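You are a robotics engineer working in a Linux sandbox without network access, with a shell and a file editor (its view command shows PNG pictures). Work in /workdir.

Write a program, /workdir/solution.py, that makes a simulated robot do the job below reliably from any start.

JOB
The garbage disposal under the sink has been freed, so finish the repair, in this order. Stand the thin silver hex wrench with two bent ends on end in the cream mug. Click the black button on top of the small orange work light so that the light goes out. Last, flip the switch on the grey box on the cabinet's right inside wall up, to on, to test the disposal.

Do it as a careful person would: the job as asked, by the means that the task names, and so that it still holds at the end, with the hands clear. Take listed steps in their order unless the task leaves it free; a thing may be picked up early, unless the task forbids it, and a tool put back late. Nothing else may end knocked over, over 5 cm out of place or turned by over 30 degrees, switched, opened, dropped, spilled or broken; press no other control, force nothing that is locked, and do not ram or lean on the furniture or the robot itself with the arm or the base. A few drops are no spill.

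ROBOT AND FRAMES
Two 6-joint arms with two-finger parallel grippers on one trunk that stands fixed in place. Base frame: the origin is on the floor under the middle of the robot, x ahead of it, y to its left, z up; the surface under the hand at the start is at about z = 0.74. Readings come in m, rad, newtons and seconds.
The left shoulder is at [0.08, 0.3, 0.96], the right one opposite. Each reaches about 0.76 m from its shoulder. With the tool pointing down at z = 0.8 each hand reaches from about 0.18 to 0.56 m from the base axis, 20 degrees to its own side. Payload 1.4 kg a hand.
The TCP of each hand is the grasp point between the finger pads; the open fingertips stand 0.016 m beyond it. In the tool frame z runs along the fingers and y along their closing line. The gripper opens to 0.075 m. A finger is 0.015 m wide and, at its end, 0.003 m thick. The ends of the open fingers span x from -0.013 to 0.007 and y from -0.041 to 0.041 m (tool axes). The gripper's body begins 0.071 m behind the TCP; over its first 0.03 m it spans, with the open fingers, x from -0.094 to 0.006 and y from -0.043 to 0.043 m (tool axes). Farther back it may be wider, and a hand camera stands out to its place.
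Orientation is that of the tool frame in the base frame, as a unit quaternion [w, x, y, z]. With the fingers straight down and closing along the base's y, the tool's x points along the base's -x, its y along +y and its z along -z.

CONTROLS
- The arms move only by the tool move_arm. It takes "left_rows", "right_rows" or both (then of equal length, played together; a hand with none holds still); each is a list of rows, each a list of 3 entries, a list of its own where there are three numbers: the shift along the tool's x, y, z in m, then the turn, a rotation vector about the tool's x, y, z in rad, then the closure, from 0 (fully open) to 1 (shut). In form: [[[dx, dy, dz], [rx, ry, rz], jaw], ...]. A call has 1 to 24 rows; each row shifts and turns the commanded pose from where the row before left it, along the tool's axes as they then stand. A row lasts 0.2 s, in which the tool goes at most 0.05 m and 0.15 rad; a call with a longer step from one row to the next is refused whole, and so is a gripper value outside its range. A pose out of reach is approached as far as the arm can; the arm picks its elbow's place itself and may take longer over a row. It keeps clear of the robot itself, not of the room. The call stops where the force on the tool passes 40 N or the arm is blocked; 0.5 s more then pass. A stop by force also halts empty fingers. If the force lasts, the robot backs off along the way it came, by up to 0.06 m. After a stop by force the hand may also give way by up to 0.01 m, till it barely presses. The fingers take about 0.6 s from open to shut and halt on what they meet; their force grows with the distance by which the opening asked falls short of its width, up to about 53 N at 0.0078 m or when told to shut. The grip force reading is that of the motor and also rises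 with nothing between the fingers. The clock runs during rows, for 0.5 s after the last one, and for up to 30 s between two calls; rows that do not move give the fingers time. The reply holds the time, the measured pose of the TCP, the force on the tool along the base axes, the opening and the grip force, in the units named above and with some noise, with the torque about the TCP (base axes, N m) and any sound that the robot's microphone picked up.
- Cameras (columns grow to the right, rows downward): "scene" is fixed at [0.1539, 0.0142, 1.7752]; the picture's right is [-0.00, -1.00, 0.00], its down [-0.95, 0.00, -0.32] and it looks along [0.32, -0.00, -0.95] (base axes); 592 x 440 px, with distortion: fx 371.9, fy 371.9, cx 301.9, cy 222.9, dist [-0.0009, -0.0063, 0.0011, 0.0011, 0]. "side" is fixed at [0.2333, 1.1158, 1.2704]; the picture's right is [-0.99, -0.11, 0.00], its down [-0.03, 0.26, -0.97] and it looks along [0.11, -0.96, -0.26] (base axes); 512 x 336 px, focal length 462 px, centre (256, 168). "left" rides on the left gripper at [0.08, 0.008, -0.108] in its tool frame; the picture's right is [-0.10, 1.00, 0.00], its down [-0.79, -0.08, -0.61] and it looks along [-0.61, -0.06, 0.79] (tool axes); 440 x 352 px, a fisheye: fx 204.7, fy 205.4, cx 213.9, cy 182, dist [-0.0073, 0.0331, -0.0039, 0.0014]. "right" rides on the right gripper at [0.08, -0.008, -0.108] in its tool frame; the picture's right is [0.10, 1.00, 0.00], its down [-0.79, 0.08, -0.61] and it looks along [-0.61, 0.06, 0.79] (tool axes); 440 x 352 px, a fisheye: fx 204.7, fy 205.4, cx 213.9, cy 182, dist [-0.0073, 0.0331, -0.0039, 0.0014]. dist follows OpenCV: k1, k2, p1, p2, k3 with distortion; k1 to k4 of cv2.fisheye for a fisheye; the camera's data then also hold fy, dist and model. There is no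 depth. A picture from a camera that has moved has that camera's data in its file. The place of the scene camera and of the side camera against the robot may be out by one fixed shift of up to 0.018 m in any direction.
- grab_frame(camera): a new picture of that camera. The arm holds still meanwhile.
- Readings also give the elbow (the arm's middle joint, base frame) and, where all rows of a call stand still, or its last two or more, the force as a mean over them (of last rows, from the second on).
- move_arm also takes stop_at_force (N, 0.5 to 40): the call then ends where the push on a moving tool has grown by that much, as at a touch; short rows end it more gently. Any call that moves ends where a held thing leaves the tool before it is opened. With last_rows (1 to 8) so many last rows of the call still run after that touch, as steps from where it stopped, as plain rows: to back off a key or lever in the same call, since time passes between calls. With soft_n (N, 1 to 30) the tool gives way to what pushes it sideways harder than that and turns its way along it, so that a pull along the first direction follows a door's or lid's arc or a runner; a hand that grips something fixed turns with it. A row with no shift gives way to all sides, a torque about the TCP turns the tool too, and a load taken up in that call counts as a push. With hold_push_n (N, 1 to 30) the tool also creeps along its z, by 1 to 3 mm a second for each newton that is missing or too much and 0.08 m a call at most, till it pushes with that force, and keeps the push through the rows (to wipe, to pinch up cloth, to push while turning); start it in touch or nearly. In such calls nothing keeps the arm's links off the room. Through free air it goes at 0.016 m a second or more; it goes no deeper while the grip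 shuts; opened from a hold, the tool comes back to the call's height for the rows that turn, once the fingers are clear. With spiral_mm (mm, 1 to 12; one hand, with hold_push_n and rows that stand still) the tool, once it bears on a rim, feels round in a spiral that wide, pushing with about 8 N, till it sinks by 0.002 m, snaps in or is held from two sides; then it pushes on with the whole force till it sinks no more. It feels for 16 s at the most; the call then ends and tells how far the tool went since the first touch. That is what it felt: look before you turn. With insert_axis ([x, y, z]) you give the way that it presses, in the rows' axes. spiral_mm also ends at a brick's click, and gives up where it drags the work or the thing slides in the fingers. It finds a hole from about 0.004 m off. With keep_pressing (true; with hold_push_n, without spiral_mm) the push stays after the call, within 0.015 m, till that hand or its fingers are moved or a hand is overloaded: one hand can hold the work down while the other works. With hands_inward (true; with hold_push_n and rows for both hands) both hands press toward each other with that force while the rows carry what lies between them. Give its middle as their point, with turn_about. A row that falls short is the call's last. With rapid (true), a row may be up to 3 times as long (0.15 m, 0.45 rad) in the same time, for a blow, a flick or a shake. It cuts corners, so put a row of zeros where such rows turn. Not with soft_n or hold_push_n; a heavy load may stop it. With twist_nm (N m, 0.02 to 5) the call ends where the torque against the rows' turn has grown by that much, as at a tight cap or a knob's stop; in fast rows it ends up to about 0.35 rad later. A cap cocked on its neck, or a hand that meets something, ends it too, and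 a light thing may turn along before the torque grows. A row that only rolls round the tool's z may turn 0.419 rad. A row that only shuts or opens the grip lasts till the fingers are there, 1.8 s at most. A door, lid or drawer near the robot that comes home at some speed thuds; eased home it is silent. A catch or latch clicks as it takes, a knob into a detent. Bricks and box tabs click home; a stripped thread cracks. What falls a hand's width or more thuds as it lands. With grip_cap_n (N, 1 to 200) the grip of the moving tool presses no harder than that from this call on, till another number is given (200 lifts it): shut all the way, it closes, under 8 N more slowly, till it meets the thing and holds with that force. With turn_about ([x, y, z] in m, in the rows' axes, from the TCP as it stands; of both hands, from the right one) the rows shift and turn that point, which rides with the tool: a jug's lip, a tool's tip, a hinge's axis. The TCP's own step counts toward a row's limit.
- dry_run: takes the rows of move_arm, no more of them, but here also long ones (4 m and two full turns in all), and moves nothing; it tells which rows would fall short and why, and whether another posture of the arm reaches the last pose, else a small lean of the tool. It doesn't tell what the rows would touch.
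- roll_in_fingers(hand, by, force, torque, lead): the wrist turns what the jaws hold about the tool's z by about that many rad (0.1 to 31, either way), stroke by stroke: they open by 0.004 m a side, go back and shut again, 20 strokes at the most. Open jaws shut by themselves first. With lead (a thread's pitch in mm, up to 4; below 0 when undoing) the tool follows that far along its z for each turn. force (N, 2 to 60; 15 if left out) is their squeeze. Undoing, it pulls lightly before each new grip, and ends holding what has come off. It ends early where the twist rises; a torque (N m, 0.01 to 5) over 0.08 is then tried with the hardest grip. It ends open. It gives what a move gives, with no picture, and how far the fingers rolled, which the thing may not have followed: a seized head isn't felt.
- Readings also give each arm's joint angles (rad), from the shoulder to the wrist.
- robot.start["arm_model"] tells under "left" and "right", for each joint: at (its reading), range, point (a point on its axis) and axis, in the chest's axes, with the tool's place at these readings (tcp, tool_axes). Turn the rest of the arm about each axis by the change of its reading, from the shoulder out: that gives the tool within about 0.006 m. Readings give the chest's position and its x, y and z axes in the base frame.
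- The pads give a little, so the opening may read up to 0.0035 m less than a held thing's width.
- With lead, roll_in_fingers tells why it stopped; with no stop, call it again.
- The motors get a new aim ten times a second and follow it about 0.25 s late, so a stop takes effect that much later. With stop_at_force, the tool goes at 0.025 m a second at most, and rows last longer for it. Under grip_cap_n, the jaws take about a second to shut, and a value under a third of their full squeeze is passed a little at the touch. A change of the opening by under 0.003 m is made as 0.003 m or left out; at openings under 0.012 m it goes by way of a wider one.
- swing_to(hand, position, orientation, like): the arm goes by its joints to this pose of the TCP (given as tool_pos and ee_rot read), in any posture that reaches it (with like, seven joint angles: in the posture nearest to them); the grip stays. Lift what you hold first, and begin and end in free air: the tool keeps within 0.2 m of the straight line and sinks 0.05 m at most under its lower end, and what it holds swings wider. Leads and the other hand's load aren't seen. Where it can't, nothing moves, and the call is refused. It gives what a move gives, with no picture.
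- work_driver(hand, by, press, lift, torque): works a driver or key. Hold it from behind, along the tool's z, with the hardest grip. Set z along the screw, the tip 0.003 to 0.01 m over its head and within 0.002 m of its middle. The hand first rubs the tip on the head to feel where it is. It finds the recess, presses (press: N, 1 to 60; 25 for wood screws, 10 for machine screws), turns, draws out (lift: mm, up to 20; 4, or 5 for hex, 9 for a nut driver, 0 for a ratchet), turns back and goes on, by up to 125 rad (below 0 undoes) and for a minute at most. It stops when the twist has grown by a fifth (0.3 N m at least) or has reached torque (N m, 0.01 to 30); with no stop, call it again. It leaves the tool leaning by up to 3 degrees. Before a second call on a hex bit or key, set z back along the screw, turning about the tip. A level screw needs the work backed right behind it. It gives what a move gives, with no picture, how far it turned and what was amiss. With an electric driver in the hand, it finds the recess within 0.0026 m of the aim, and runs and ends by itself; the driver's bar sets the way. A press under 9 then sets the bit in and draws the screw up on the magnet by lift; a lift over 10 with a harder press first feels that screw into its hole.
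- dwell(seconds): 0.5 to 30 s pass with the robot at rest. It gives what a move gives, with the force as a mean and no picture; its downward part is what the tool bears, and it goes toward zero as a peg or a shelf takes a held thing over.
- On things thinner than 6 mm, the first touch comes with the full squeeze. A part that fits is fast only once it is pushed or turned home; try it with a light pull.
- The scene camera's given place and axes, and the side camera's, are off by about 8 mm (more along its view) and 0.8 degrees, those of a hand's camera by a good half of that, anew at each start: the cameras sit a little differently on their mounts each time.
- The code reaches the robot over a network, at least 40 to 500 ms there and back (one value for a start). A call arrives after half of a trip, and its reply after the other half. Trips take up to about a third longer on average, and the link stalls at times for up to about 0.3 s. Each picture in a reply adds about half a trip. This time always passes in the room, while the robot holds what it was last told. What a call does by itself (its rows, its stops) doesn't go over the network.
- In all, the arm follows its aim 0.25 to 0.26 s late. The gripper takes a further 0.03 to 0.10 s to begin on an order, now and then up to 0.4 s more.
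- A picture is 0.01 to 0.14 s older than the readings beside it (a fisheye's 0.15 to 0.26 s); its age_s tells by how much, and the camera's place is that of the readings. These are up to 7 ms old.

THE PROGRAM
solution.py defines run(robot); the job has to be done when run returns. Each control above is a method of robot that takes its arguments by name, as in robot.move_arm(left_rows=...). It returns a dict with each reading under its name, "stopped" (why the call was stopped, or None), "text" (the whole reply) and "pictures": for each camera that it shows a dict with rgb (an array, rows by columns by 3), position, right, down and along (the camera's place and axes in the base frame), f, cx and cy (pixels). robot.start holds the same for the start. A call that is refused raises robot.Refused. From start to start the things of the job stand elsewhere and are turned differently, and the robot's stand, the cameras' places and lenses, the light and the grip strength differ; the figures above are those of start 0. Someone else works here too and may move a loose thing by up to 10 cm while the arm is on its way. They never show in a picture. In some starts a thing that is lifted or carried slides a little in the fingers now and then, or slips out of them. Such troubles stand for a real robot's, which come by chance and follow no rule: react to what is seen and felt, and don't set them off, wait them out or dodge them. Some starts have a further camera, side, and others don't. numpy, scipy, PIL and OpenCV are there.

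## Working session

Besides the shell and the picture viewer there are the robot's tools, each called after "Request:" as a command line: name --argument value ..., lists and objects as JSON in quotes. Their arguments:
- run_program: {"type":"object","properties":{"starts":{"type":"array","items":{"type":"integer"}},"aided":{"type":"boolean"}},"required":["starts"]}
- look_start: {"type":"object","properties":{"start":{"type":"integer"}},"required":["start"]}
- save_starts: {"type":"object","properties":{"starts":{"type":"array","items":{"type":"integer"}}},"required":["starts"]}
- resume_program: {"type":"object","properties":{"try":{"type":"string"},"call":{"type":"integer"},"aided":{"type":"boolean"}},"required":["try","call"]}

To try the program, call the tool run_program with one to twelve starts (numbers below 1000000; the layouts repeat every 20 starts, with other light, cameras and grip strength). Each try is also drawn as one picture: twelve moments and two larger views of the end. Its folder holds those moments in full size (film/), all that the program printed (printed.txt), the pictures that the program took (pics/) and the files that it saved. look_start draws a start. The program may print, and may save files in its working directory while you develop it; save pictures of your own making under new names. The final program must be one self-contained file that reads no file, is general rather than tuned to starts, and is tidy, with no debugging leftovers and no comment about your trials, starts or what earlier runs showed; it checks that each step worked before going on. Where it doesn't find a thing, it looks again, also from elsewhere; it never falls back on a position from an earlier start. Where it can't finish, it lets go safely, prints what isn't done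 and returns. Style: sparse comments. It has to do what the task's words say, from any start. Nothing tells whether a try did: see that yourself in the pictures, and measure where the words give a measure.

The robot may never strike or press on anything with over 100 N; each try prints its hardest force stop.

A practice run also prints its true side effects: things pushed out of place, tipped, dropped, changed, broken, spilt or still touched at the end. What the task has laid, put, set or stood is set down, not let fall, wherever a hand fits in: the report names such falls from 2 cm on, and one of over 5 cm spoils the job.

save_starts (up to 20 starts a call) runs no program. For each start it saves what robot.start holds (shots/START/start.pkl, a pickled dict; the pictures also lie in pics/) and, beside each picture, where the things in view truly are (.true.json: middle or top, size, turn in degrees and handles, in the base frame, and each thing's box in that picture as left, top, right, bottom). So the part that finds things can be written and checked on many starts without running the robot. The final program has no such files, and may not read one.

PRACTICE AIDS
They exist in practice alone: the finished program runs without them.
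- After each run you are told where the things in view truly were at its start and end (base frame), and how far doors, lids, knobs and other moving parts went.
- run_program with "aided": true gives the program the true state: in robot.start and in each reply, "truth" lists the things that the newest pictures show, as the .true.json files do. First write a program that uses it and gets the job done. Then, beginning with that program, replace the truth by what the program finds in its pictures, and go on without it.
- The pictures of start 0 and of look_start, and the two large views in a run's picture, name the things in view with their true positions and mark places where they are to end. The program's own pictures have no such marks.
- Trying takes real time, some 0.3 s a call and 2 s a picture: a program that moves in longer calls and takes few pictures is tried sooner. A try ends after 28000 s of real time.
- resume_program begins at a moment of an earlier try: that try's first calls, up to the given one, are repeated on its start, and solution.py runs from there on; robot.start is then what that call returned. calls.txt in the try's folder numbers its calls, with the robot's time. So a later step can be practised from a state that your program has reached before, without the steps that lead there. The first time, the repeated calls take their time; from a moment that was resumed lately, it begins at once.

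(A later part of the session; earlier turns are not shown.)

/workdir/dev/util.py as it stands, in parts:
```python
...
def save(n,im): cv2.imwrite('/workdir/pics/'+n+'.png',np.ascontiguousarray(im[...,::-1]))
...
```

View /workdir/pics/o.png

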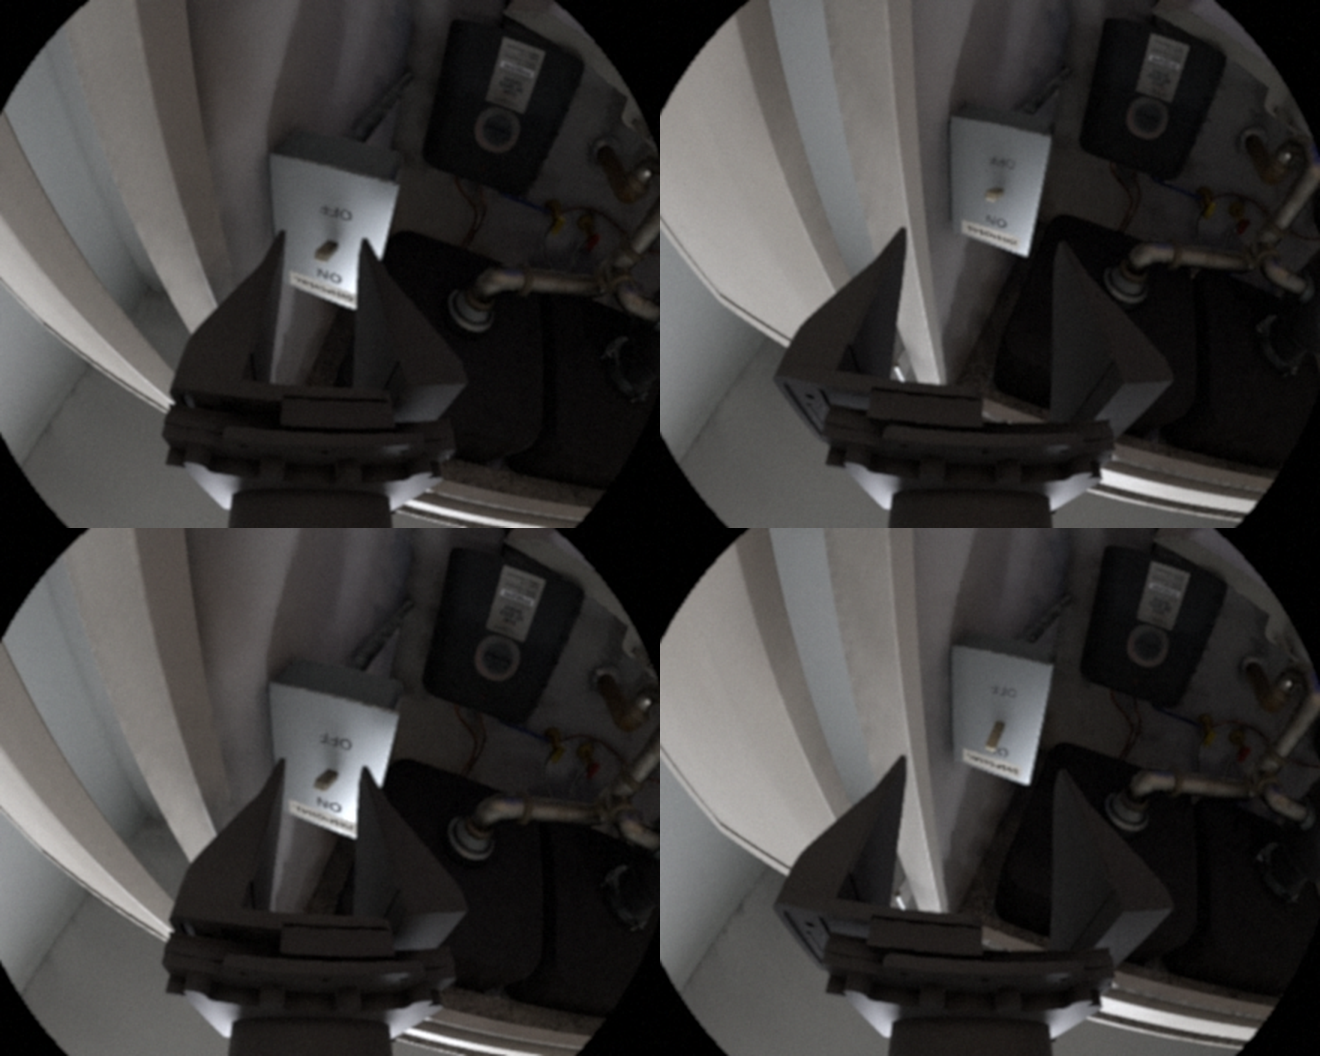

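Request:
run_program --starts '[373740,969847,488924,258098,837485,207399,848857,623522,165529,100431]'

```text
start 373740: the program ran to its end; ended at 185 s after 99 calls; force stops 1, the hardest at 40 N; side effects: none; picture: runs/033_start373740/film.png
truly, at the start (base frame, m): offset hex wrench middle [0.297, 0.125, 0.743], turned -40.0 degrees; mug middle [0.327, -0.141, 0.787], turned 176.0 degrees; work light button middle [0.378, 0.25, 0.825], slid to -0.0 (shut 0.0, open 0.003); disposal switch middle [0.717, -0.039, 1.034], turned to -25.0 degrees (shut -25.0, open 25.0); work light middle [0.378, 0.25, 0.781], turned -90.0 degrees; radish end middle [0.495, -0.27, 0.751], turned 25.0 degrees; radish end middle [0.483, -0.225, 0.75], turned -5.0 degrees; water pump pliers middle [0.493, 0.179, 0.748], turned -82.0 degrees; radish end middle [0.495, -0.18, 0.751], turned -35.0 degrees; adjustable spanner middle [0.42, 0.48, 0.748], turned -90.0 degrees; tongs middle [0.595, -0.276, 0.755], turned -90.0 degrees; flat screwdriver middle [0.593, 0.21, 0.755], turned -96.0 degrees; right cabinet door middle [0.607, -0.328, 1.047], turned to 177.0 degrees (shut 0.0, open 178.0); scrubbing brush middle [0.472, -0.54, 0.782], turned -5.0 degrees; carrot end middle [0.513, -0.067, 0.755], turned -90.0 degrees; scrap bowl middle [0.513, -0.05, 0.774], turned -90.0 degrees
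truly, at the end (base frame, m): offset hex wrench middle [0.36, -0.154, 0.802], turned -66.0 degrees; mug middle [0.328, -0.141, 0.787], turned 177.0 degrees; work light button middle [0.378, 0.25, 0.825], slid to -0.0 (shut 0.0, open 0.003); disposal switch middle [0.717, -0.039, 1.046], turned to 25.0 degrees (shut -25.0, open 25.0); adjustable spanner middle [0.42, 0.48, 0.748], turned -90.0 degrees; scrubbing brush middle [0.472, -0.54, 0.782], turned -5.0 degrees; work light middle [0.378, 0.25, 0.781], turned -90.0 degrees; sponge middle [0.45, 0.655, 0.756]; right cabinet door middle [0.607, -0.328, 1.047], turned to 177.0 degrees (shut 0.0, open 178.0); radish end middle [0.495, -0.27, 0.751], turned 25.0 degrees
truly, parts that move: work light button slides from 0 (shut) to 3 (open) mm: -0 at the start, -0 to 1.8 on the way, -0 at the end; disposal switch turns from -25 (shut) to 25 (open) degrees: -25 at the start, -25 to 25 on the way, 25 at the end; right cabinet door turns from 0 (shut) to 178 (open) degrees: 177 at the start, 177 to 177 on the way, 177 at the end; tank temperature dial turns from -70 (shut) to 70 (open) degrees: 0 at the start, 0 to 0 on the way, 0 at the end

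start 969847: the program ran to its end; ended at 183 s after 87 calls; force stops 0; side effects: none; picture: runs/033_start969847/film.png
truly, at the start (base frame, m): offset hex wrench middle [0.362, 0.195, 0.743], turned 152.0 degrees; mug middle [0.356, -0.116, 0.787], turned 65.0 degrees; work light button middle [0.385, 0.31, 0.825], slid to -0.0 (shut 0.0, open 0.003); disposal switch middle [0.767, -0.039, 1.034], turned to -25.0 degrees (shut -25.0, open 25.0); work light middle [0.385, 0.31, 0.781], turned -90.0 degrees; water pump pliers middle [0.5, 0.239, 0.748], turned -82.0 degrees; radish end middle [0.502, -0.21, 0.751], turned 25.0 degrees; radish end middle [0.49, -0.165, 0.75], turned -5.0 degrees; adjustable spanner middle [0.47, 0.48, 0.748], turned -90.0 degrees; flat screwdriver middle [0.6, 0.27, 0.755], turned -96.0 degrees; radish end middle [0.502, -0.12, 0.751], turned -35.0 degrees; tongs middle [0.603, -0.216, 0.755], turned -90.0 degrees; scrubbing brush middle [0.522, -0.54, 0.782], turned -5.0 degrees; right cabinet door middle [0.657, -0.328, 1.047], turned to 177.0 degrees (shut 0.0, open 178.0); carrot end middle [0.505, 0.019, 0.755], turned -10.0 degrees; scrap bowl middle [0.52, 0.01, 0.774], turned -90.0 degrees
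truly, at the end (base frame, m): offset hex wrench middle [0.359, -0.133, 0.797], turned 113.0 degrees; mug middle [0.356, -0.116, 0.787], turned 65.0 degrees; work light button middle [0.385, 0.31, 0.825], slid to -0.0 (shut 0.0, open 0.003); disposal switch middle [0.767, -0.039, 1.046], turned to 25.0 degrees (shut -25.0, open 25.0); work light middle [0.385, 0.31, 0.781], turned -90.0 degrees; adjustable spanner middle [0.47, 0.48, 0.748], turned -90.0 degrees; scrubbing brush middle [0.522, -0.54, 0.782], turned -5.0 degrees; sponge middle [0.5, 0.655, 0.756]; water pump pliers middle [0.5, 0.239, 0.748], turned -82.0 degrees
truly, parts that move: work light button slides from 0 (shut) to 3 (open) mm: -0 at the start, -0 to 2.1 on the way, -0 at the end; disposal switch turns from -25 (shut) to 25 (open) degrees: -25 at the start, -25 to 25 on the way, 25 at the end; right cabinet door turns from 0 (shut) to 178 (open) degrees: 177 at the start, 177 to 177 on the way, 177 at the end; tank temperature dial turns from -70 (shut) to 70 (open) degrees: 0 at the start, 0 to 0 on the way, 0 at the end

start 488924: the program ran to its end; ended at 173 s after 84 calls; force stops 0; side effects: none; picture: runs/033_start488924/film.png
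truly, at the start (base frame, m): offset hex wrench middle [0.284, -0.027, 0.743], turned -95.0 degrees; mug middle [0.58, -0.163, 0.787], turned -60.0 degrees; work light button middle [0.247, 0.177, 0.825], slid to -0.0 (shut 0.0, open 0.003); disposal switch middle [0.747, 0.268, 1.034], turned to -25.0 degrees (shut -25.0, open 25.0); flat screwdriver middle [0.428, 0.301, 0.755], turned -51.0 degrees; water pump pliers middle [0.379, 0.208, 0.748], turned -37.0 degrees; work light middle [0.247, 0.177, 0.781], turned -45.0 degrees; adjustable spanner middle [0.17, 0.424, 0.748], turned -45.0 degrees; carrot end middle [0.559, 0.077, 0.755], turned -5.0 degrees; scrap bowl middle [0.555, 0.06, 0.774], turned -45.0 degrees; carrot end middle [0.539, 0.056, 0.755], turned 35.0 degrees; carrot end middle [0.567, 0.048, 0.755], turned -45.0 degrees; radish end middle [0.658, -0.085, 0.75], turned 40.0 degrees; radish end middle [0.634, -0.045, 0.751], turned 10.0 degrees; radish end middle [0.698, -0.108, 0.751], turned 70.0 degrees; sponge middle [0.067, 0.569, 0.756]
truly, at the end (base frame, m): offset hex wrench middle [0.586, -0.136, 0.801], turned -159.0 degrees; mug middle [0.58, -0.162, 0.787], turned -60.0 degrees; work light button middle [0.247, 0.177, 0.825], slid to -0.0 (shut 0.0, open 0.003); disposal switch middle [0.747, 0.268, 1.046], turned to 25.0 degrees (shut -25.0, open 25.0); adjustable spanner middle [0.17, 0.424, 0.748], turned -45.0 degrees; flat screwdriver middle [0.428, 0.301, 0.755], turned -51.0 degrees; work light middle [0.247, 0.177, 0.781], turned -45.0 degrees; water pump pliers middle [0.379, 0.208, 0.748], turned -37.0 degrees
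truly, parts that move: work light button slides from 0 (shut) to 3 (open) mm: -0 at the start, -0 to 2.1 on the way, -0 at the end; disposal switch turns from -25 (shut) to 25 (open) degrees: -25 at the start, -25 to 25 on the way, 25 at the end; right cabinet door turns from 0 (shut) to 178 (open) degrees: 177 at the start, 177 to 177 on the way, 177 at the end; tank temperature dial turns from -70 (shut) to 70 (open) degrees: 0 at the start, 0 to 0 on the way, 0 at the end

start 258098: the program ran to its end; ended at 201 s after 98 calls; force stops 0; side effects: none; picture: runs/033_start258098/film.png
truly, at the start (base frame, m): offset hex wrench middle [0.31, 0.007, 0.743], turned 137.0 degrees; mug middle [0.337, -0.181, 0.787], turned -70.0 degrees; work light button middle [0.435, 0.117, 0.825], slid to -0.0 (shut 0.0, open 0.003); disposal switch middle [0.817, -0.139, 1.034], turned to -25.0 degrees (shut -25.0, open 25.0); adjustable spanner middle [0.52, 0.38, 0.748], turned -90.0 degrees; radish end middle [0.54, -0.358, 0.75], turned -5.0 degrees; radish end middle [0.552, -0.313, 0.751], turned -35.0 degrees; work light middle [0.435, 0.117, 0.781], turned -90.0 degrees; radish end middle [0.552, -0.403, 0.751], turned 25.0 degrees; carrot end middle [0.57, -0.2, 0.755], turned -90.0 degrees; scrap bowl middle [0.57, -0.183, 0.774], turned -90.0 degrees; carrot end middle [0.555, -0.174, 0.755], turned -10.0 degrees; carrot end middle [0.585, -0.175, 0.755], turned -50.0 degrees; tongs middle [0.653, -0.409, 0.755], turned -90.0 degrees; water pump pliers middle [0.55, 0.046, 0.748], turned -82.0 degrees; sponge middle [0.55, 0.555, 0.756]
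truly, at the end (base frame, m): offset hex wrench middle [0.345, -0.168, 0.798], turned 108.0 degrees; mug middle [0.337, -0.181, 0.787], turned -70.0 degrees; work light button middle [0.435, 0.117, 0.825], slid to -0.0 (shut 0.0, open 0.003); disposal switch middle [0.817, -0.139, 1.046], turned to 25.0 degrees (shut -25.0, open 25.0); adjustable spanner middle [0.52, 0.38, 0.748], turned -90.0 degrees; radish end middle [0.552, -0.403, 0.751], turned 25.0 degrees; radish end middle [0.54, -0.358, 0.75], turned -5.0 degrees; sponge middle [0.55, 0.555, 0.756]
truly, parts that move: work light button slides from 0 (shut) to 3 (open) mm: -0 at the start, -0 to 1.4 on the way, -0 at the end; disposal switch turns from -25 (shut) to 25 (open) degrees: -25 at the start, -25 to 25 on the way, 25 at the end; right cabinet door turns from 0 (shut) to 178 (open) degrees: 177 at the start, 177 to 177 on the way, 177 at the end; tank temperature dial turns from -70 (shut) to 70 (open) degrees: 0 at the start, 0 to 0 on the way, 0 at the end

start 837485: the program ran to its end; ended at 184 s after 89 calls; force stops 0; side effects: none; picture: runs/033_start837485/film.png
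truly, at the start (base frame, m): offset hex wrench middle [0.345, 0.192, 0.743], turned 52.0 degrees; mug middle [0.403, -0.083, 0.787], turned 162.0 degrees; work light button middle [0.435, 0.312, 0.825], slid to -0.0 (shut 0.0, open 0.003); disposal switch middle [0.817, 0.061, 1.034], turned to -25.0 degrees (shut -25.0, open 25.0); work light middle [0.435, 0.312, 0.781], turned -90.0 degrees; water pump pliers middle [0.55, 0.241, 0.748], turned -82.0 degrees; radish end middle [0.552, -0.208, 0.751], turned 25.0 degrees; radish end middle [0.54, -0.163, 0.75], turned -5.0 degrees; scrubbing brush middle [0.572, -0.44, 0.782], turned -5.0 degrees; radish end middle [0.552, -0.118, 0.751], turned -35.0 degrees; flat screwdriver middle [0.65, 0.272, 0.755], turned -96.0 degrees; tongs middle [0.653, -0.214, 0.755], turned -90.0 degrees; adjustable spanner middle [0.52, 0.58, 0.748], turned -90.0 degrees; carrot end middle [0.555, 0.021, 0.755], turned -10.0 degrees; scrap bowl middle [0.57, 0.012, 0.774], turned -90.0 degrees; right cabinet door middle [0.707, -0.228, 1.047], turned to 177.0 degrees (shut 0.0, open 178.0)
truly, at the end (base frame, m): offset hex wrench middle [0.435, -0.094, 0.799], turned 125.0 degrees; mug middle [0.403, -0.084, 0.787], turned 161.0 degrees; work light button middle [0.435, 0.312, 0.825], slid to -0.0 (shut 0.0, open 0.003); disposal switch middle [0.817, 0.061, 1.046], turned to 25.0 degrees (shut -25.0, open 25.0); work light middle [0.435, 0.312, 0.781], turned -90.0 degrees; scrubbing brush middle [0.572, -0.44, 0.782], turned -5.0 degrees; adjustable spanner middle [0.52, 0.58, 0.748], turned -90.0 degrees
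truly, parts that move: work light button slides from 0 (shut) to 3 (open) mm: -0 at the start, -0 to 1.6 on the way, -0 at the end; disposal switch turns from -25 (shut) to 25 (open) degrees: -25 at the start, -25 to 25 on the way, 25 at the end; right cabinet door turns from 0 (shut) to 178 (open) degrees: 177 at the start, 177 to 177 on the way, 177 at the end

start 207399: the program ran to its end; ended at 213 s after 94 calls; force stops 0; side effects: none; picture: runs/033_start207399/film.png
truly, at the start (base frame, m): offset hex wrench middle [0.344, -0.074, 0.743], turned -170.0 degrees; mug middle [0.549, -0.145, 0.787], turned 87.0 degrees; work light button middle [0.312, 0.162, 0.825], slid to -0.0 (shut 0.0, open 0.003); disposal switch middle [0.747, 0.268, 1.034], turned to -25.0 degrees (shut -25.0, open 25.0); flat screwdriver middle [0.492, 0.286, 0.755], turned -51.0 degrees; water pump pliers middle [0.443, 0.193, 0.748], turned -37.0 degrees; work light middle [0.312, 0.162, 0.781], turned -45.0 degrees; adjustable spanner middle [0.17, 0.424, 0.748], turned -45.0 degrees; carrot end middle [0.624, 0.062, 0.755], turned -5.0 degrees; carrot end middle [0.603, 0.041, 0.755], turned 35.0 degrees; scrap bowl middle [0.619, 0.045, 0.774], turned -45.0 degrees; carrot end middle [0.631, 0.033, 0.755], turned -45.0 degrees; radish end middle [0.722, -0.1, 0.75], turned 40.0 degrees; radish end middle [0.699, -0.059, 0.751], turned 10.0 degrees; radish end middle [0.762, -0.123, 0.751], turned 70.0 degrees
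truly, at the end (base frame, m): offset hex wrench middle [0.557, -0.153, 0.799], turned -169.0 degrees; mug middle [0.549, -0.146, 0.787], turned 87.0 degrees; work light button middle [0.312, 0.162, 0.825], slid to -0.0 (shut 0.0, open 0.003); disposal switch middle [0.747, 0.268, 1.046], turned to 25.0 degrees (shut -25.0, open 25.0); adjustable spanner middle [0.17, 0.424, 0.748], turned -45.0 degrees; work light middle [0.312, 0.162, 0.781], turned -45.0 degrees; flat screwdriver middle [0.492, 0.286, 0.755], turned -51.0 degrees
truly, parts that move: work light button slides from 0 (shut) to 3 (open) mm: -0 at the start, -0 to 1.4 on the way, -0 at the end; disposal switch turns from -25 (shut) to 25 (open) degrees: -25 at the start, -25 to 25 on the way, 25 at the end; bench cupboard door turns from 0 (shut) to 108 (open) degrees: 0 at the start, 0 to 0 on the way, 0 at the end; right cabinet door turns from 0 (shut) to 178 (open) degrees: 177 at the start, 177 to 177 on the way, 177 at the end; tank temperature dial turns from -70 (shut) to 70 (open) degrees: 0 at the start, 0 to 0 on the way, 0 at the end

start 848857: the program ran to its end; ended at 186 s after 101 calls; force stops 1, the hardest at 40 N; side effects: none; picture: runs/033_start848857/film.png
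truly, at the start (base frame, m): offset hex wrench middle [0.316, 0.095, 0.743], turned 26.0 degrees; mug middle [0.276, -0.15, 0.787], turned 132.0 degrees; work light button middle [0.385, 0.242, 0.825], slid to -0.0 (shut 0.0, open 0.003); disposal switch middle [0.767, 0.011, 1.034], turned to -25.0 degrees (shut -25.0, open 25.0); work light middle [0.385, 0.242, 0.781], turned -90.0 degrees; radish end middle [0.502, -0.278, 0.751], turned 25.0 degrees; radish end middle [0.49, -0.233, 0.75], turned -5.0 degrees; water pump pliers middle [0.5, 0.171, 0.748], turned -82.0 degrees; radish end middle [0.502, -0.188, 0.751], turned -35.0 degrees; tongs middle [0.603, -0.284, 0.755], turned -90.0 degrees; scrubbing brush middle [0.522, -0.49, 0.782], turned -5.0 degrees; flat screwdriver middle [0.6, 0.202, 0.755], turned -96.0 degrees; adjustable spanner middle [0.47, 0.53, 0.748], turned -90.0 degrees; carrot end middle [0.52, -0.075, 0.755], turned -90.0 degrees; scrap bowl middle [0.52, -0.058, 0.774], turned -90.0 degrees; carrot end middle [0.505, -0.049, 0.755], turned -10.0 degrees
truly, at the end (base frame, m): offset hex wrench middle [0.305, -0.173, 0.8], turned -70.0 degrees; mug middle [0.28, -0.149, 0.787], turned 129.0 degrees; work light button middle [0.385, 0.242, 0.825], slid to -0.0 (shut 0.0, open 0.003); disposal switch middle [0.767, 0.011, 1.046], turned to 25.0 degrees (shut -25.0, open 25.0); work light middle [0.385, 0.242, 0.781], turned -90.0 degrees; adjustable spanner middle [0.47, 0.53, 0.748], turned -90.0 degrees; scrubbing brush middle [0.522, -0.49, 0.782], turned -5.0 degrees
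truly, parts that move: work light button slides from 0 (shut) to 3 (open) mm: -0 at the start, -0 to 2.3 on the way, -0 at the end; disposal switch turns from -25 (shut) to 25 (open) degrees: -25 at the start, -25 to 25 on the way, 25 at the end; right cabinet door turns from 0 (shut) to 178 (open) degrees: 177 at the start, 177 to 177 on the way, 177 at the end; tank temperature dial turns from -70 (shut) to 70 (open) degrees: 0 at the start, 0 to 0 on the way, 0 at the end

start 623522: the program ran to its end; ended at 197 s after 103 calls; force stops 1, the hardest at 40 N; side effects: none; picture: runs/033_start623522/film.png
truly, at the start (base frame, m): offset hex wrench middle [0.38, -0.022, 0.743], turned -166.0 degrees; mug middle [0.364, -0.269, 0.787], turned 165.0 degrees; work light button middle [0.418, 0.2, 0.825], slid to -0.0 (shut 0.0, open 0.003); disposal switch middle [0.767, -0.089, 1.034], turned to -25.0 degrees (shut -25.0, open 25.0); work light middle [0.418, 0.2, 0.781], turned -90.0 degrees; radish end middle [0.523, -0.275, 0.75], turned -5.0 degrees; adjustable spanner middle [0.47, 0.43, 0.748], turned -90.0 degrees; radish end middle [0.535, -0.32, 0.751], turned 25.0 degrees; radish end middle [0.535, -0.23, 0.751], turned -35.0 degrees; water pump pliers middle [0.533, 0.129, 0.748], turned -82.0 degrees; carrot end middle [0.553, -0.117, 0.755], turned -90.0 degrees; tongs middle [0.635, -0.326, 0.755], turned -90.0 degrees; scrap bowl middle [0.553, -0.1, 0.774], turned -90.0 degrees; carrot end middle [0.538, -0.091, 0.755], turned -10.0 degrees; flat screwdriver middle [0.633, 0.16, 0.755], turned -96.0 degrees; carrot end middle [0.568, -0.092, 0.755], turned -50.0 degrees
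truly, at the end (base frame, m): offset hex wrench middle [0.391, -0.277, 0.797], turned -68.0 degrees; mug middle [0.365, -0.269, 0.787], turned 167.0 degrees; work light button middle [0.418, 0.2, 0.825], slid to -0.0 (shut 0.0, open 0.003); disposal switch middle [0.767, -0.089, 1.046], turned to 25.0 degrees (shut -25.0, open 25.0); adjustable spanner middle [0.47, 0.43, 0.748], turned -90.0 degrees; sponge middle [0.5, 0.605, 0.756]; scrubbing brush middle [0.522, -0.59, 0.782], turned -5.0 degrees; work light middle [0.418, 0.2, 0.781], turned -90.0 degrees
truly, parts that move: work light button slides from 0 (shut) to 3 (open) mm: -0 at the start, -0 to 1.6 on the way, -0 at the end; disposal switch turns from -25 (shut) to 25 (open) degrees: -25 at the start, -25 to 25 on the way, 25 at the end; right cabinet door turns from 0 (shut) to 178 (open) degrees: 177 at the start, 177 to 177 on the way, 177 at the end; tank temperature dial turns from -70 (shut) to 70 (open) degrees: 0 at the start, 0 to 0 on the way, 0 at the end

start 165529: the program ran to its end; ended at 178 s after 87 calls; force stops 0; side effects: none; picture: runs/033_start165529/film.png
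truly, at the start (base frame, m): offset hex wrench middle [0.324, -0.075, 0.743], turned -46.0 degrees; mug middle [0.541, -0.272, 0.787], turned 166.0 degrees; work light button middle [0.313, 0.101, 0.825], slid to -0.0 (shut 0.0, open 0.003); disposal switch middle [0.818, 0.197, 1.034], turned to -25.0 degrees (shut -25.0, open 25.0); flat screwdriver middle [0.494, 0.225, 0.755], turned -51.0 degrees; adjustable spanner middle [0.24, 0.354, 0.748], turned -45.0 degrees; water pump pliers middle [0.445, 0.132, 0.748], turned -37.0 degrees; work light middle [0.313, 0.101, 0.781], turned -45.0 degrees; sponge middle [0.138, 0.499, 0.756]; carrot end middle [0.604, -0.02, 0.755], turned 35.0 degrees; radish end middle [0.7, -0.12, 0.751], turned 10.0 degrees; scrap bowl middle [0.621, -0.016, 0.774], turned -45.0 degrees; radish end middle [0.723, -0.161, 0.75], turned 40.0 degrees; carrot end middle [0.633, -0.028, 0.755], turned -45.0 degrees; carrot end middle [0.625, 0.001, 0.755], turned -5.0 degrees; radish end middle [0.764, -0.184, 0.751], turned 70.0 degrees
truly, at the end (base frame, m): offset hex wrench middle [0.574, -0.282, 0.801], turned -39.0 degrees; mug middle [0.541, -0.272, 0.787], turned 166.0 degrees; work light button middle [0.313, 0.101, 0.825], slid to -0.0 (shut 0.0, open 0.003); disposal switch middle [0.818, 0.197, 1.046], turned to 25.0 degrees (shut -25.0, open 25.0); sponge middle [0.138, 0.499, 0.756]; adjustable spanner middle [0.24, 0.354, 0.748], turned -45.0 degrees; white bottle cap middle [0.387, 0.818, 1.009], turned -173.0 degrees; dish cloth middle [0.046, 0.68, 0.741], its own corners [[-0.135, 0.682, 0.741], [0.037, 0.505, 0.741], [0.218, 0.676, 0.741], [0.047, 0.854, 0.742]], 100% lying open; green cleaner bottle middle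 [0.387, 0.818, 0.878], turned -173.0 degrees; flat screwdriver middle [0.494, 0.225, 0.755], turned -51.0 degrees
truly, parts that move: work light button slides from 0 (shut) to 3 (open) mm: -0 at the start, -0 to 1.5 on the way, -0 at the end; disposal switch turns from -25 (shut) to 25 (open) degrees: -25 at the start, -25 to 25 on the way, 25 at the end; right cabinet door turns from 0 (shut) to 178 (open) degrees: 177 at the start, 177 to 177 on the way, 177 at the end; tank temperature dial turns from -70 (shut) to 70 (open) degrees: 0 at the start, 0 to 0 on the way, 0 at the end

start 100431: the program ran to its end; ended at 189 s after 91 calls; force stops 0; side effects: none; picture: runs/033_start100431/film.png
truly, at the start (base frame, m): offset hex wrench middle [0.283, 0.12, 0.743], turned 174.0 degrees; mug middle [0.326, -0.061, 0.787], turned -113.0 degrees; work light button middle [0.374, 0.2, 0.825], slid to -0.0 (shut 0.0, open 0.003); disposal switch middle [0.717, -0.089, 1.034], turned to -25.0 degrees (shut -25.0, open 25.0); work light middle [0.374, 0.2, 0.781], turned -90.0 degrees; radish end middle [0.479, -0.275, 0.75], turned -5.0 degrees; radish end middle [0.491, -0.32, 0.751], turned 25.0 degrees; adjustable spanner middle [0.42, 0.43, 0.748], turned -90.0 degrees; radish end middle [0.491, -0.23, 0.751], turned -35.0 degrees; water pump pliers middle [0.489, 0.129, 0.748], turned -82.0 degrees; tongs middle [0.591, -0.326, 0.755], turned -90.0 degrees; carrot end middle [0.509, -0.117, 0.755], turned -90.0 degrees; scrap bowl middle [0.509, -0.1, 0.774], turned -90.0 degrees; carrot end middle [0.494, -0.091, 0.755], turned -10.0 degrees; flat screwdriver middle [0.589, 0.16, 0.755], turned -96.0 degrees; right cabinet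 door middle [0.607, -0.378, 1.047], turned to 177.0 degrees (shut 0.0, open 178.0)
truly, at the end (base frame, m): offset hex wrench middle [0.341, -0.049, 0.797], turned 105.0 degrees; mug middle [0.326, -0.06, 0.787], turned -113.0 degrees; work light button middle [0.374, 0.2, 0.825], slid to -0.0 (shut 0.0, open 0.003); disposal switch middle [0.717, -0.089, 1.046], turned to 25.0 degrees (shut -25.0, open 25.0); adjustable spanner middle [0.42, 0.43, 0.748], turned -90.0 degrees; scrubbing brush middle [0.472, -0.59, 0.782], turned -5.0 degrees; sponge middle [0.45, 0.605, 0.756]; right cabinet door middle [0.607, -0.378, 1.047], turned to 177.0 degrees (shut 0.0, open 178.0); work light middle [0.374, 0.2, 0.781], turned -90.0 degrees; radish end middle [0.491, -0.32, 0.751], turned 25.0 degrees; radish end middle [0.479, -0.275, 0.75], turned -5.0 degrees
truly, parts that move: work light button slides from 0 (shut) to 3 (open) mm: -0 at the start, -0 to 1.2 on the way, -0 at the end; disposal switch turns from -25 (shut) to 25 (open) degrees: -25 at the start, -25 to 25 on the way, 25 at the end; right cabinet door turns from 0 (shut) to 178 (open) degrees: 177 at the start, 177 to 177 on the way, 177 at the end
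```

```bash
cd /workdir/dev; cat > ends.py <<'E'
import sys, glob, numpy as np
from PIL import Image, ImageDraw
runs = sorted(glob.glob('/workdir/runs/%s_start*' % sys.argv[1]))
W, H = 370, 275
sheet = Image.new('RGB', (4 * W, H * ((len(runs) + 1) // 2)))
for i, d in enumerate(runs):
    fs = sorted(glob.glob(d + '/film/*.png'))
    for j, f in enumerate((fs[1], fs[-1])):
        im = Image.open(f).convert('RGB').resize((W, H), Image.LANCZOS)
        ImageDraw.Draw(im).text((3, 3), d.split('start')[-1] + (' end' if j else ' early'), fill=(255, 255, 0))
        sheet.paste(im, ((2 * (i % 2) + j) * W, (i // 2) * H))
sheet.save('/workdir/pics/ends.png')
E
python ends.py 033; for d in ../runs/033_start*; do echo "$d: $(cat $d/printed.txt)"; done; grep -v "move_arm$\|grab_frame$" ../runs/033_start{373740,848857,623522}/calls.txt | cut -c1-220
```

```text
../runs/033_start100431: 
../runs/033_start165529: 
../runs/033_start207399: 
../runs/033_start258098: 
../runs/033_start373740: 
../runs/033_start488924: 
../runs/033_start623522: 
../runs/033_start837485: 
../runs/033_start848857: 
../runs/033_start969847: 
../runs/033_start373740/calls.txt:87 167.2 s swing_to
../runs/033_start373740/calls.txt:94 174.5 s swing_to
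../runs/033_start848857/calls.txt:89 168.3 s swing_to
../runs/033_start848857/calls.txt:96 175.5 s swing_to
../runs/033_start623522/calls.txt:90 174.8 s swing_to
../runs/033_start623522/calls.txt:97 181.9 s swing_to
```

View /workdir/pics/ends.png

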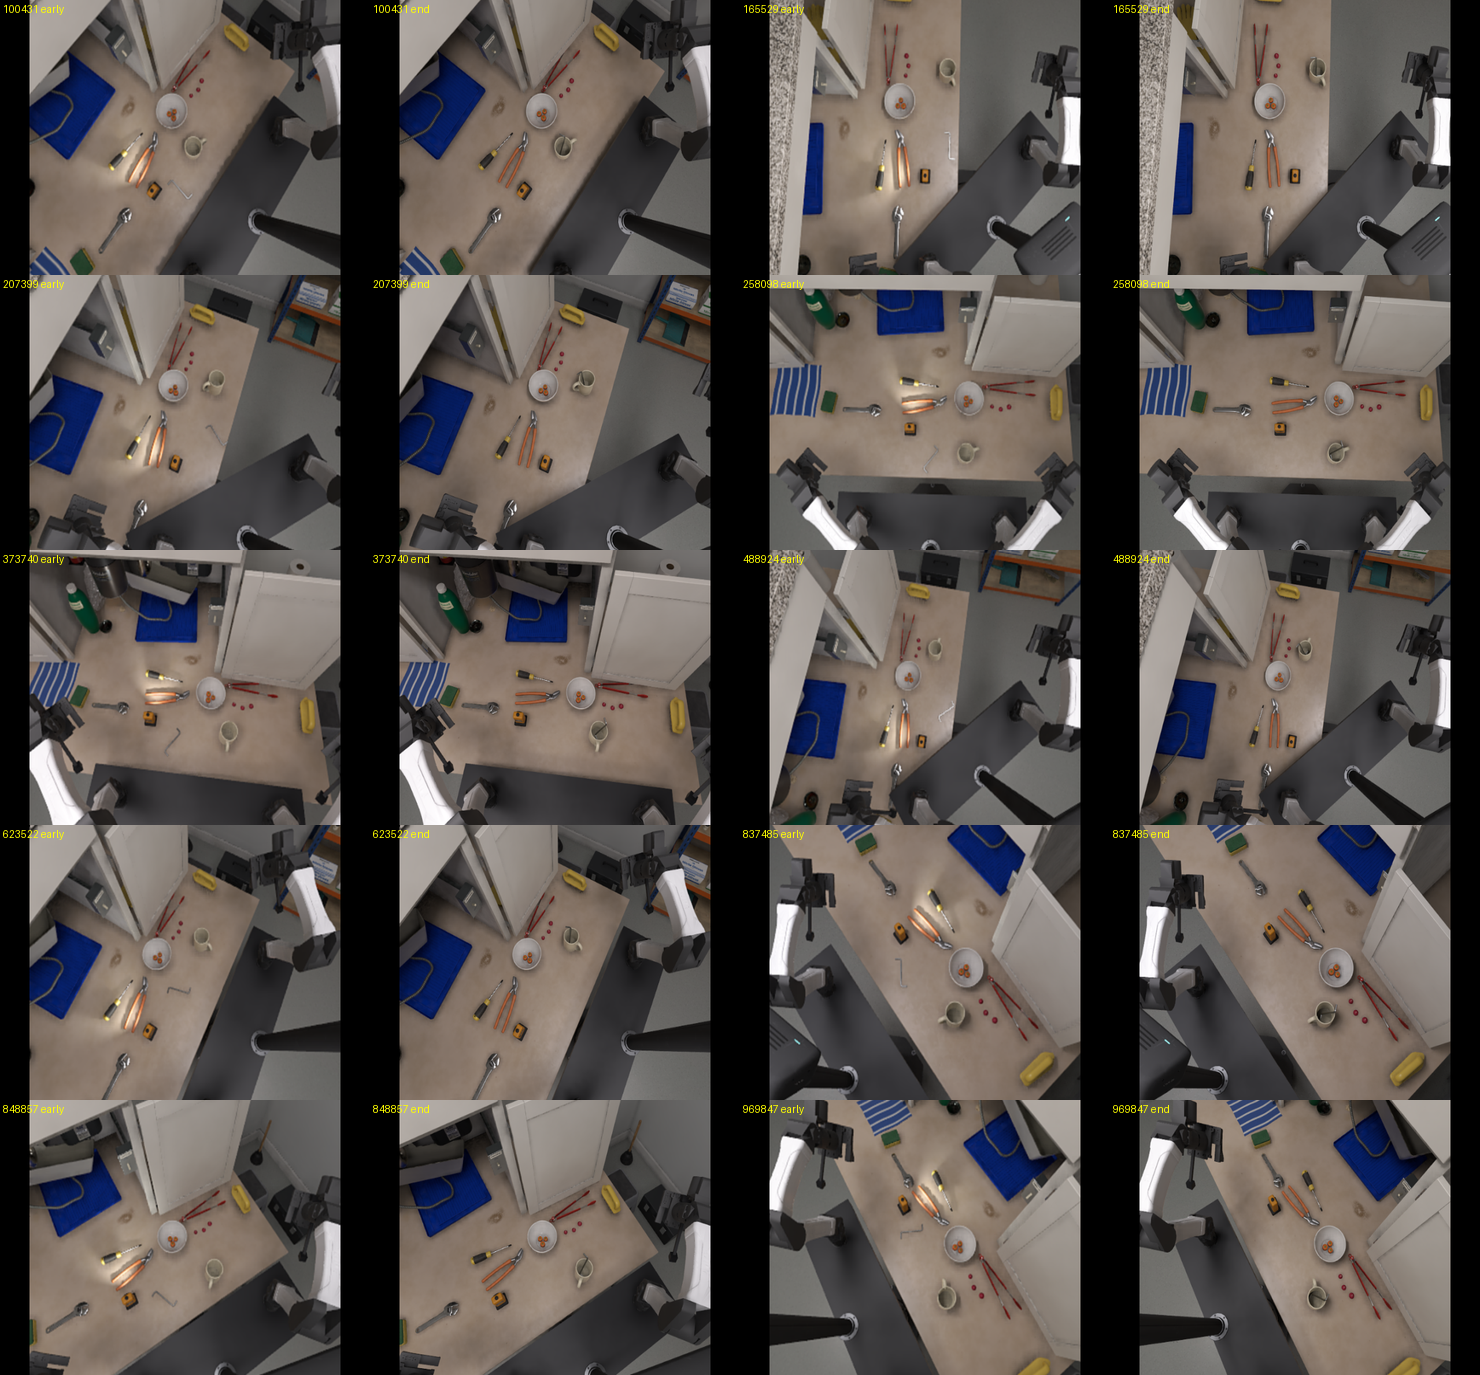

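```bash
cd /workdir; md5sum solution.py dev/clean.py runs/032_start499883/solution.py runs/033_start100431/solution.py; grep -c swing_to runs/03[23]_start*/calls.txt | grep -v ":0"; tail -28 solution.py
```

```text
0671708fd9311228a7d9ff75fc2b21ee  solution.py
0671708fd9311228a7d9ff75fc2b21ee  dev/clean.py
0671708fd9311228a7d9ff75fc2b21ee  runs/032_start499883/solution.py
0671708fd9311228a7d9ff75fc2b21ee  runs/033_start100431/solution.py
runs/032_start499883/calls.txt:4
runs/032_start524188/calls.txt:1
runs/032_start528694/calls.txt:1
runs/032_start569213/calls.txt:1
runs/032_start595932/calls.txt:1
runs/032_start632406/calls.txt:2
runs/032_start704241/calls.txt:1
runs/032_start789255/calls.txt:1
runs/032_start803050/calls.txt:1
runs/032_start975876/calls.txt:1
runs/033_start100431/calls.txt:1
runs/033_start165529/calls.txt:1
runs/033_start207399/calls.txt:2
runs/033_start258098/calls.txt:1
runs/033_start373740/calls.txt:2
runs/033_start488924/calls.txt:1
runs/033_start623522/calls.txt:2
runs/033_start837485/calls.txt:1
runs/033_start848857/calls.txt:2
runs/033_start969847/calls.txt:2


def let_go(job):
    """Lay down what is held and take the hands clear."""
    for arm in job.arms.values():
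        try:
            if arm.held:
                arm.withdraw()
                lay_wrench(job, arm)
            arm.park()
        except (Trouble, job.robot.Refused) as reason:
            print(f"The {arm.hand} arm stays where it is: {reason}.")


def run(robot):
    job = Job(robot)
    steps = [("stand the wrench in the mug", stand_wrench), ("click the work light off", click_light),
             ("flip the disposal switch on", flip_switch)]
    try:
        for arm in job.arms.values():
            arm.shift(0.08 * UP)
        job.survey()
        while steps:
            steps[0][1](job)
            steps.pop(0)
    except (Trouble, robot.Refused) as reason:
        print(f"Stopped, as {reason}. Not done: {'; '.join(name for name, _ in steps)}.")
    let_go(job)
```

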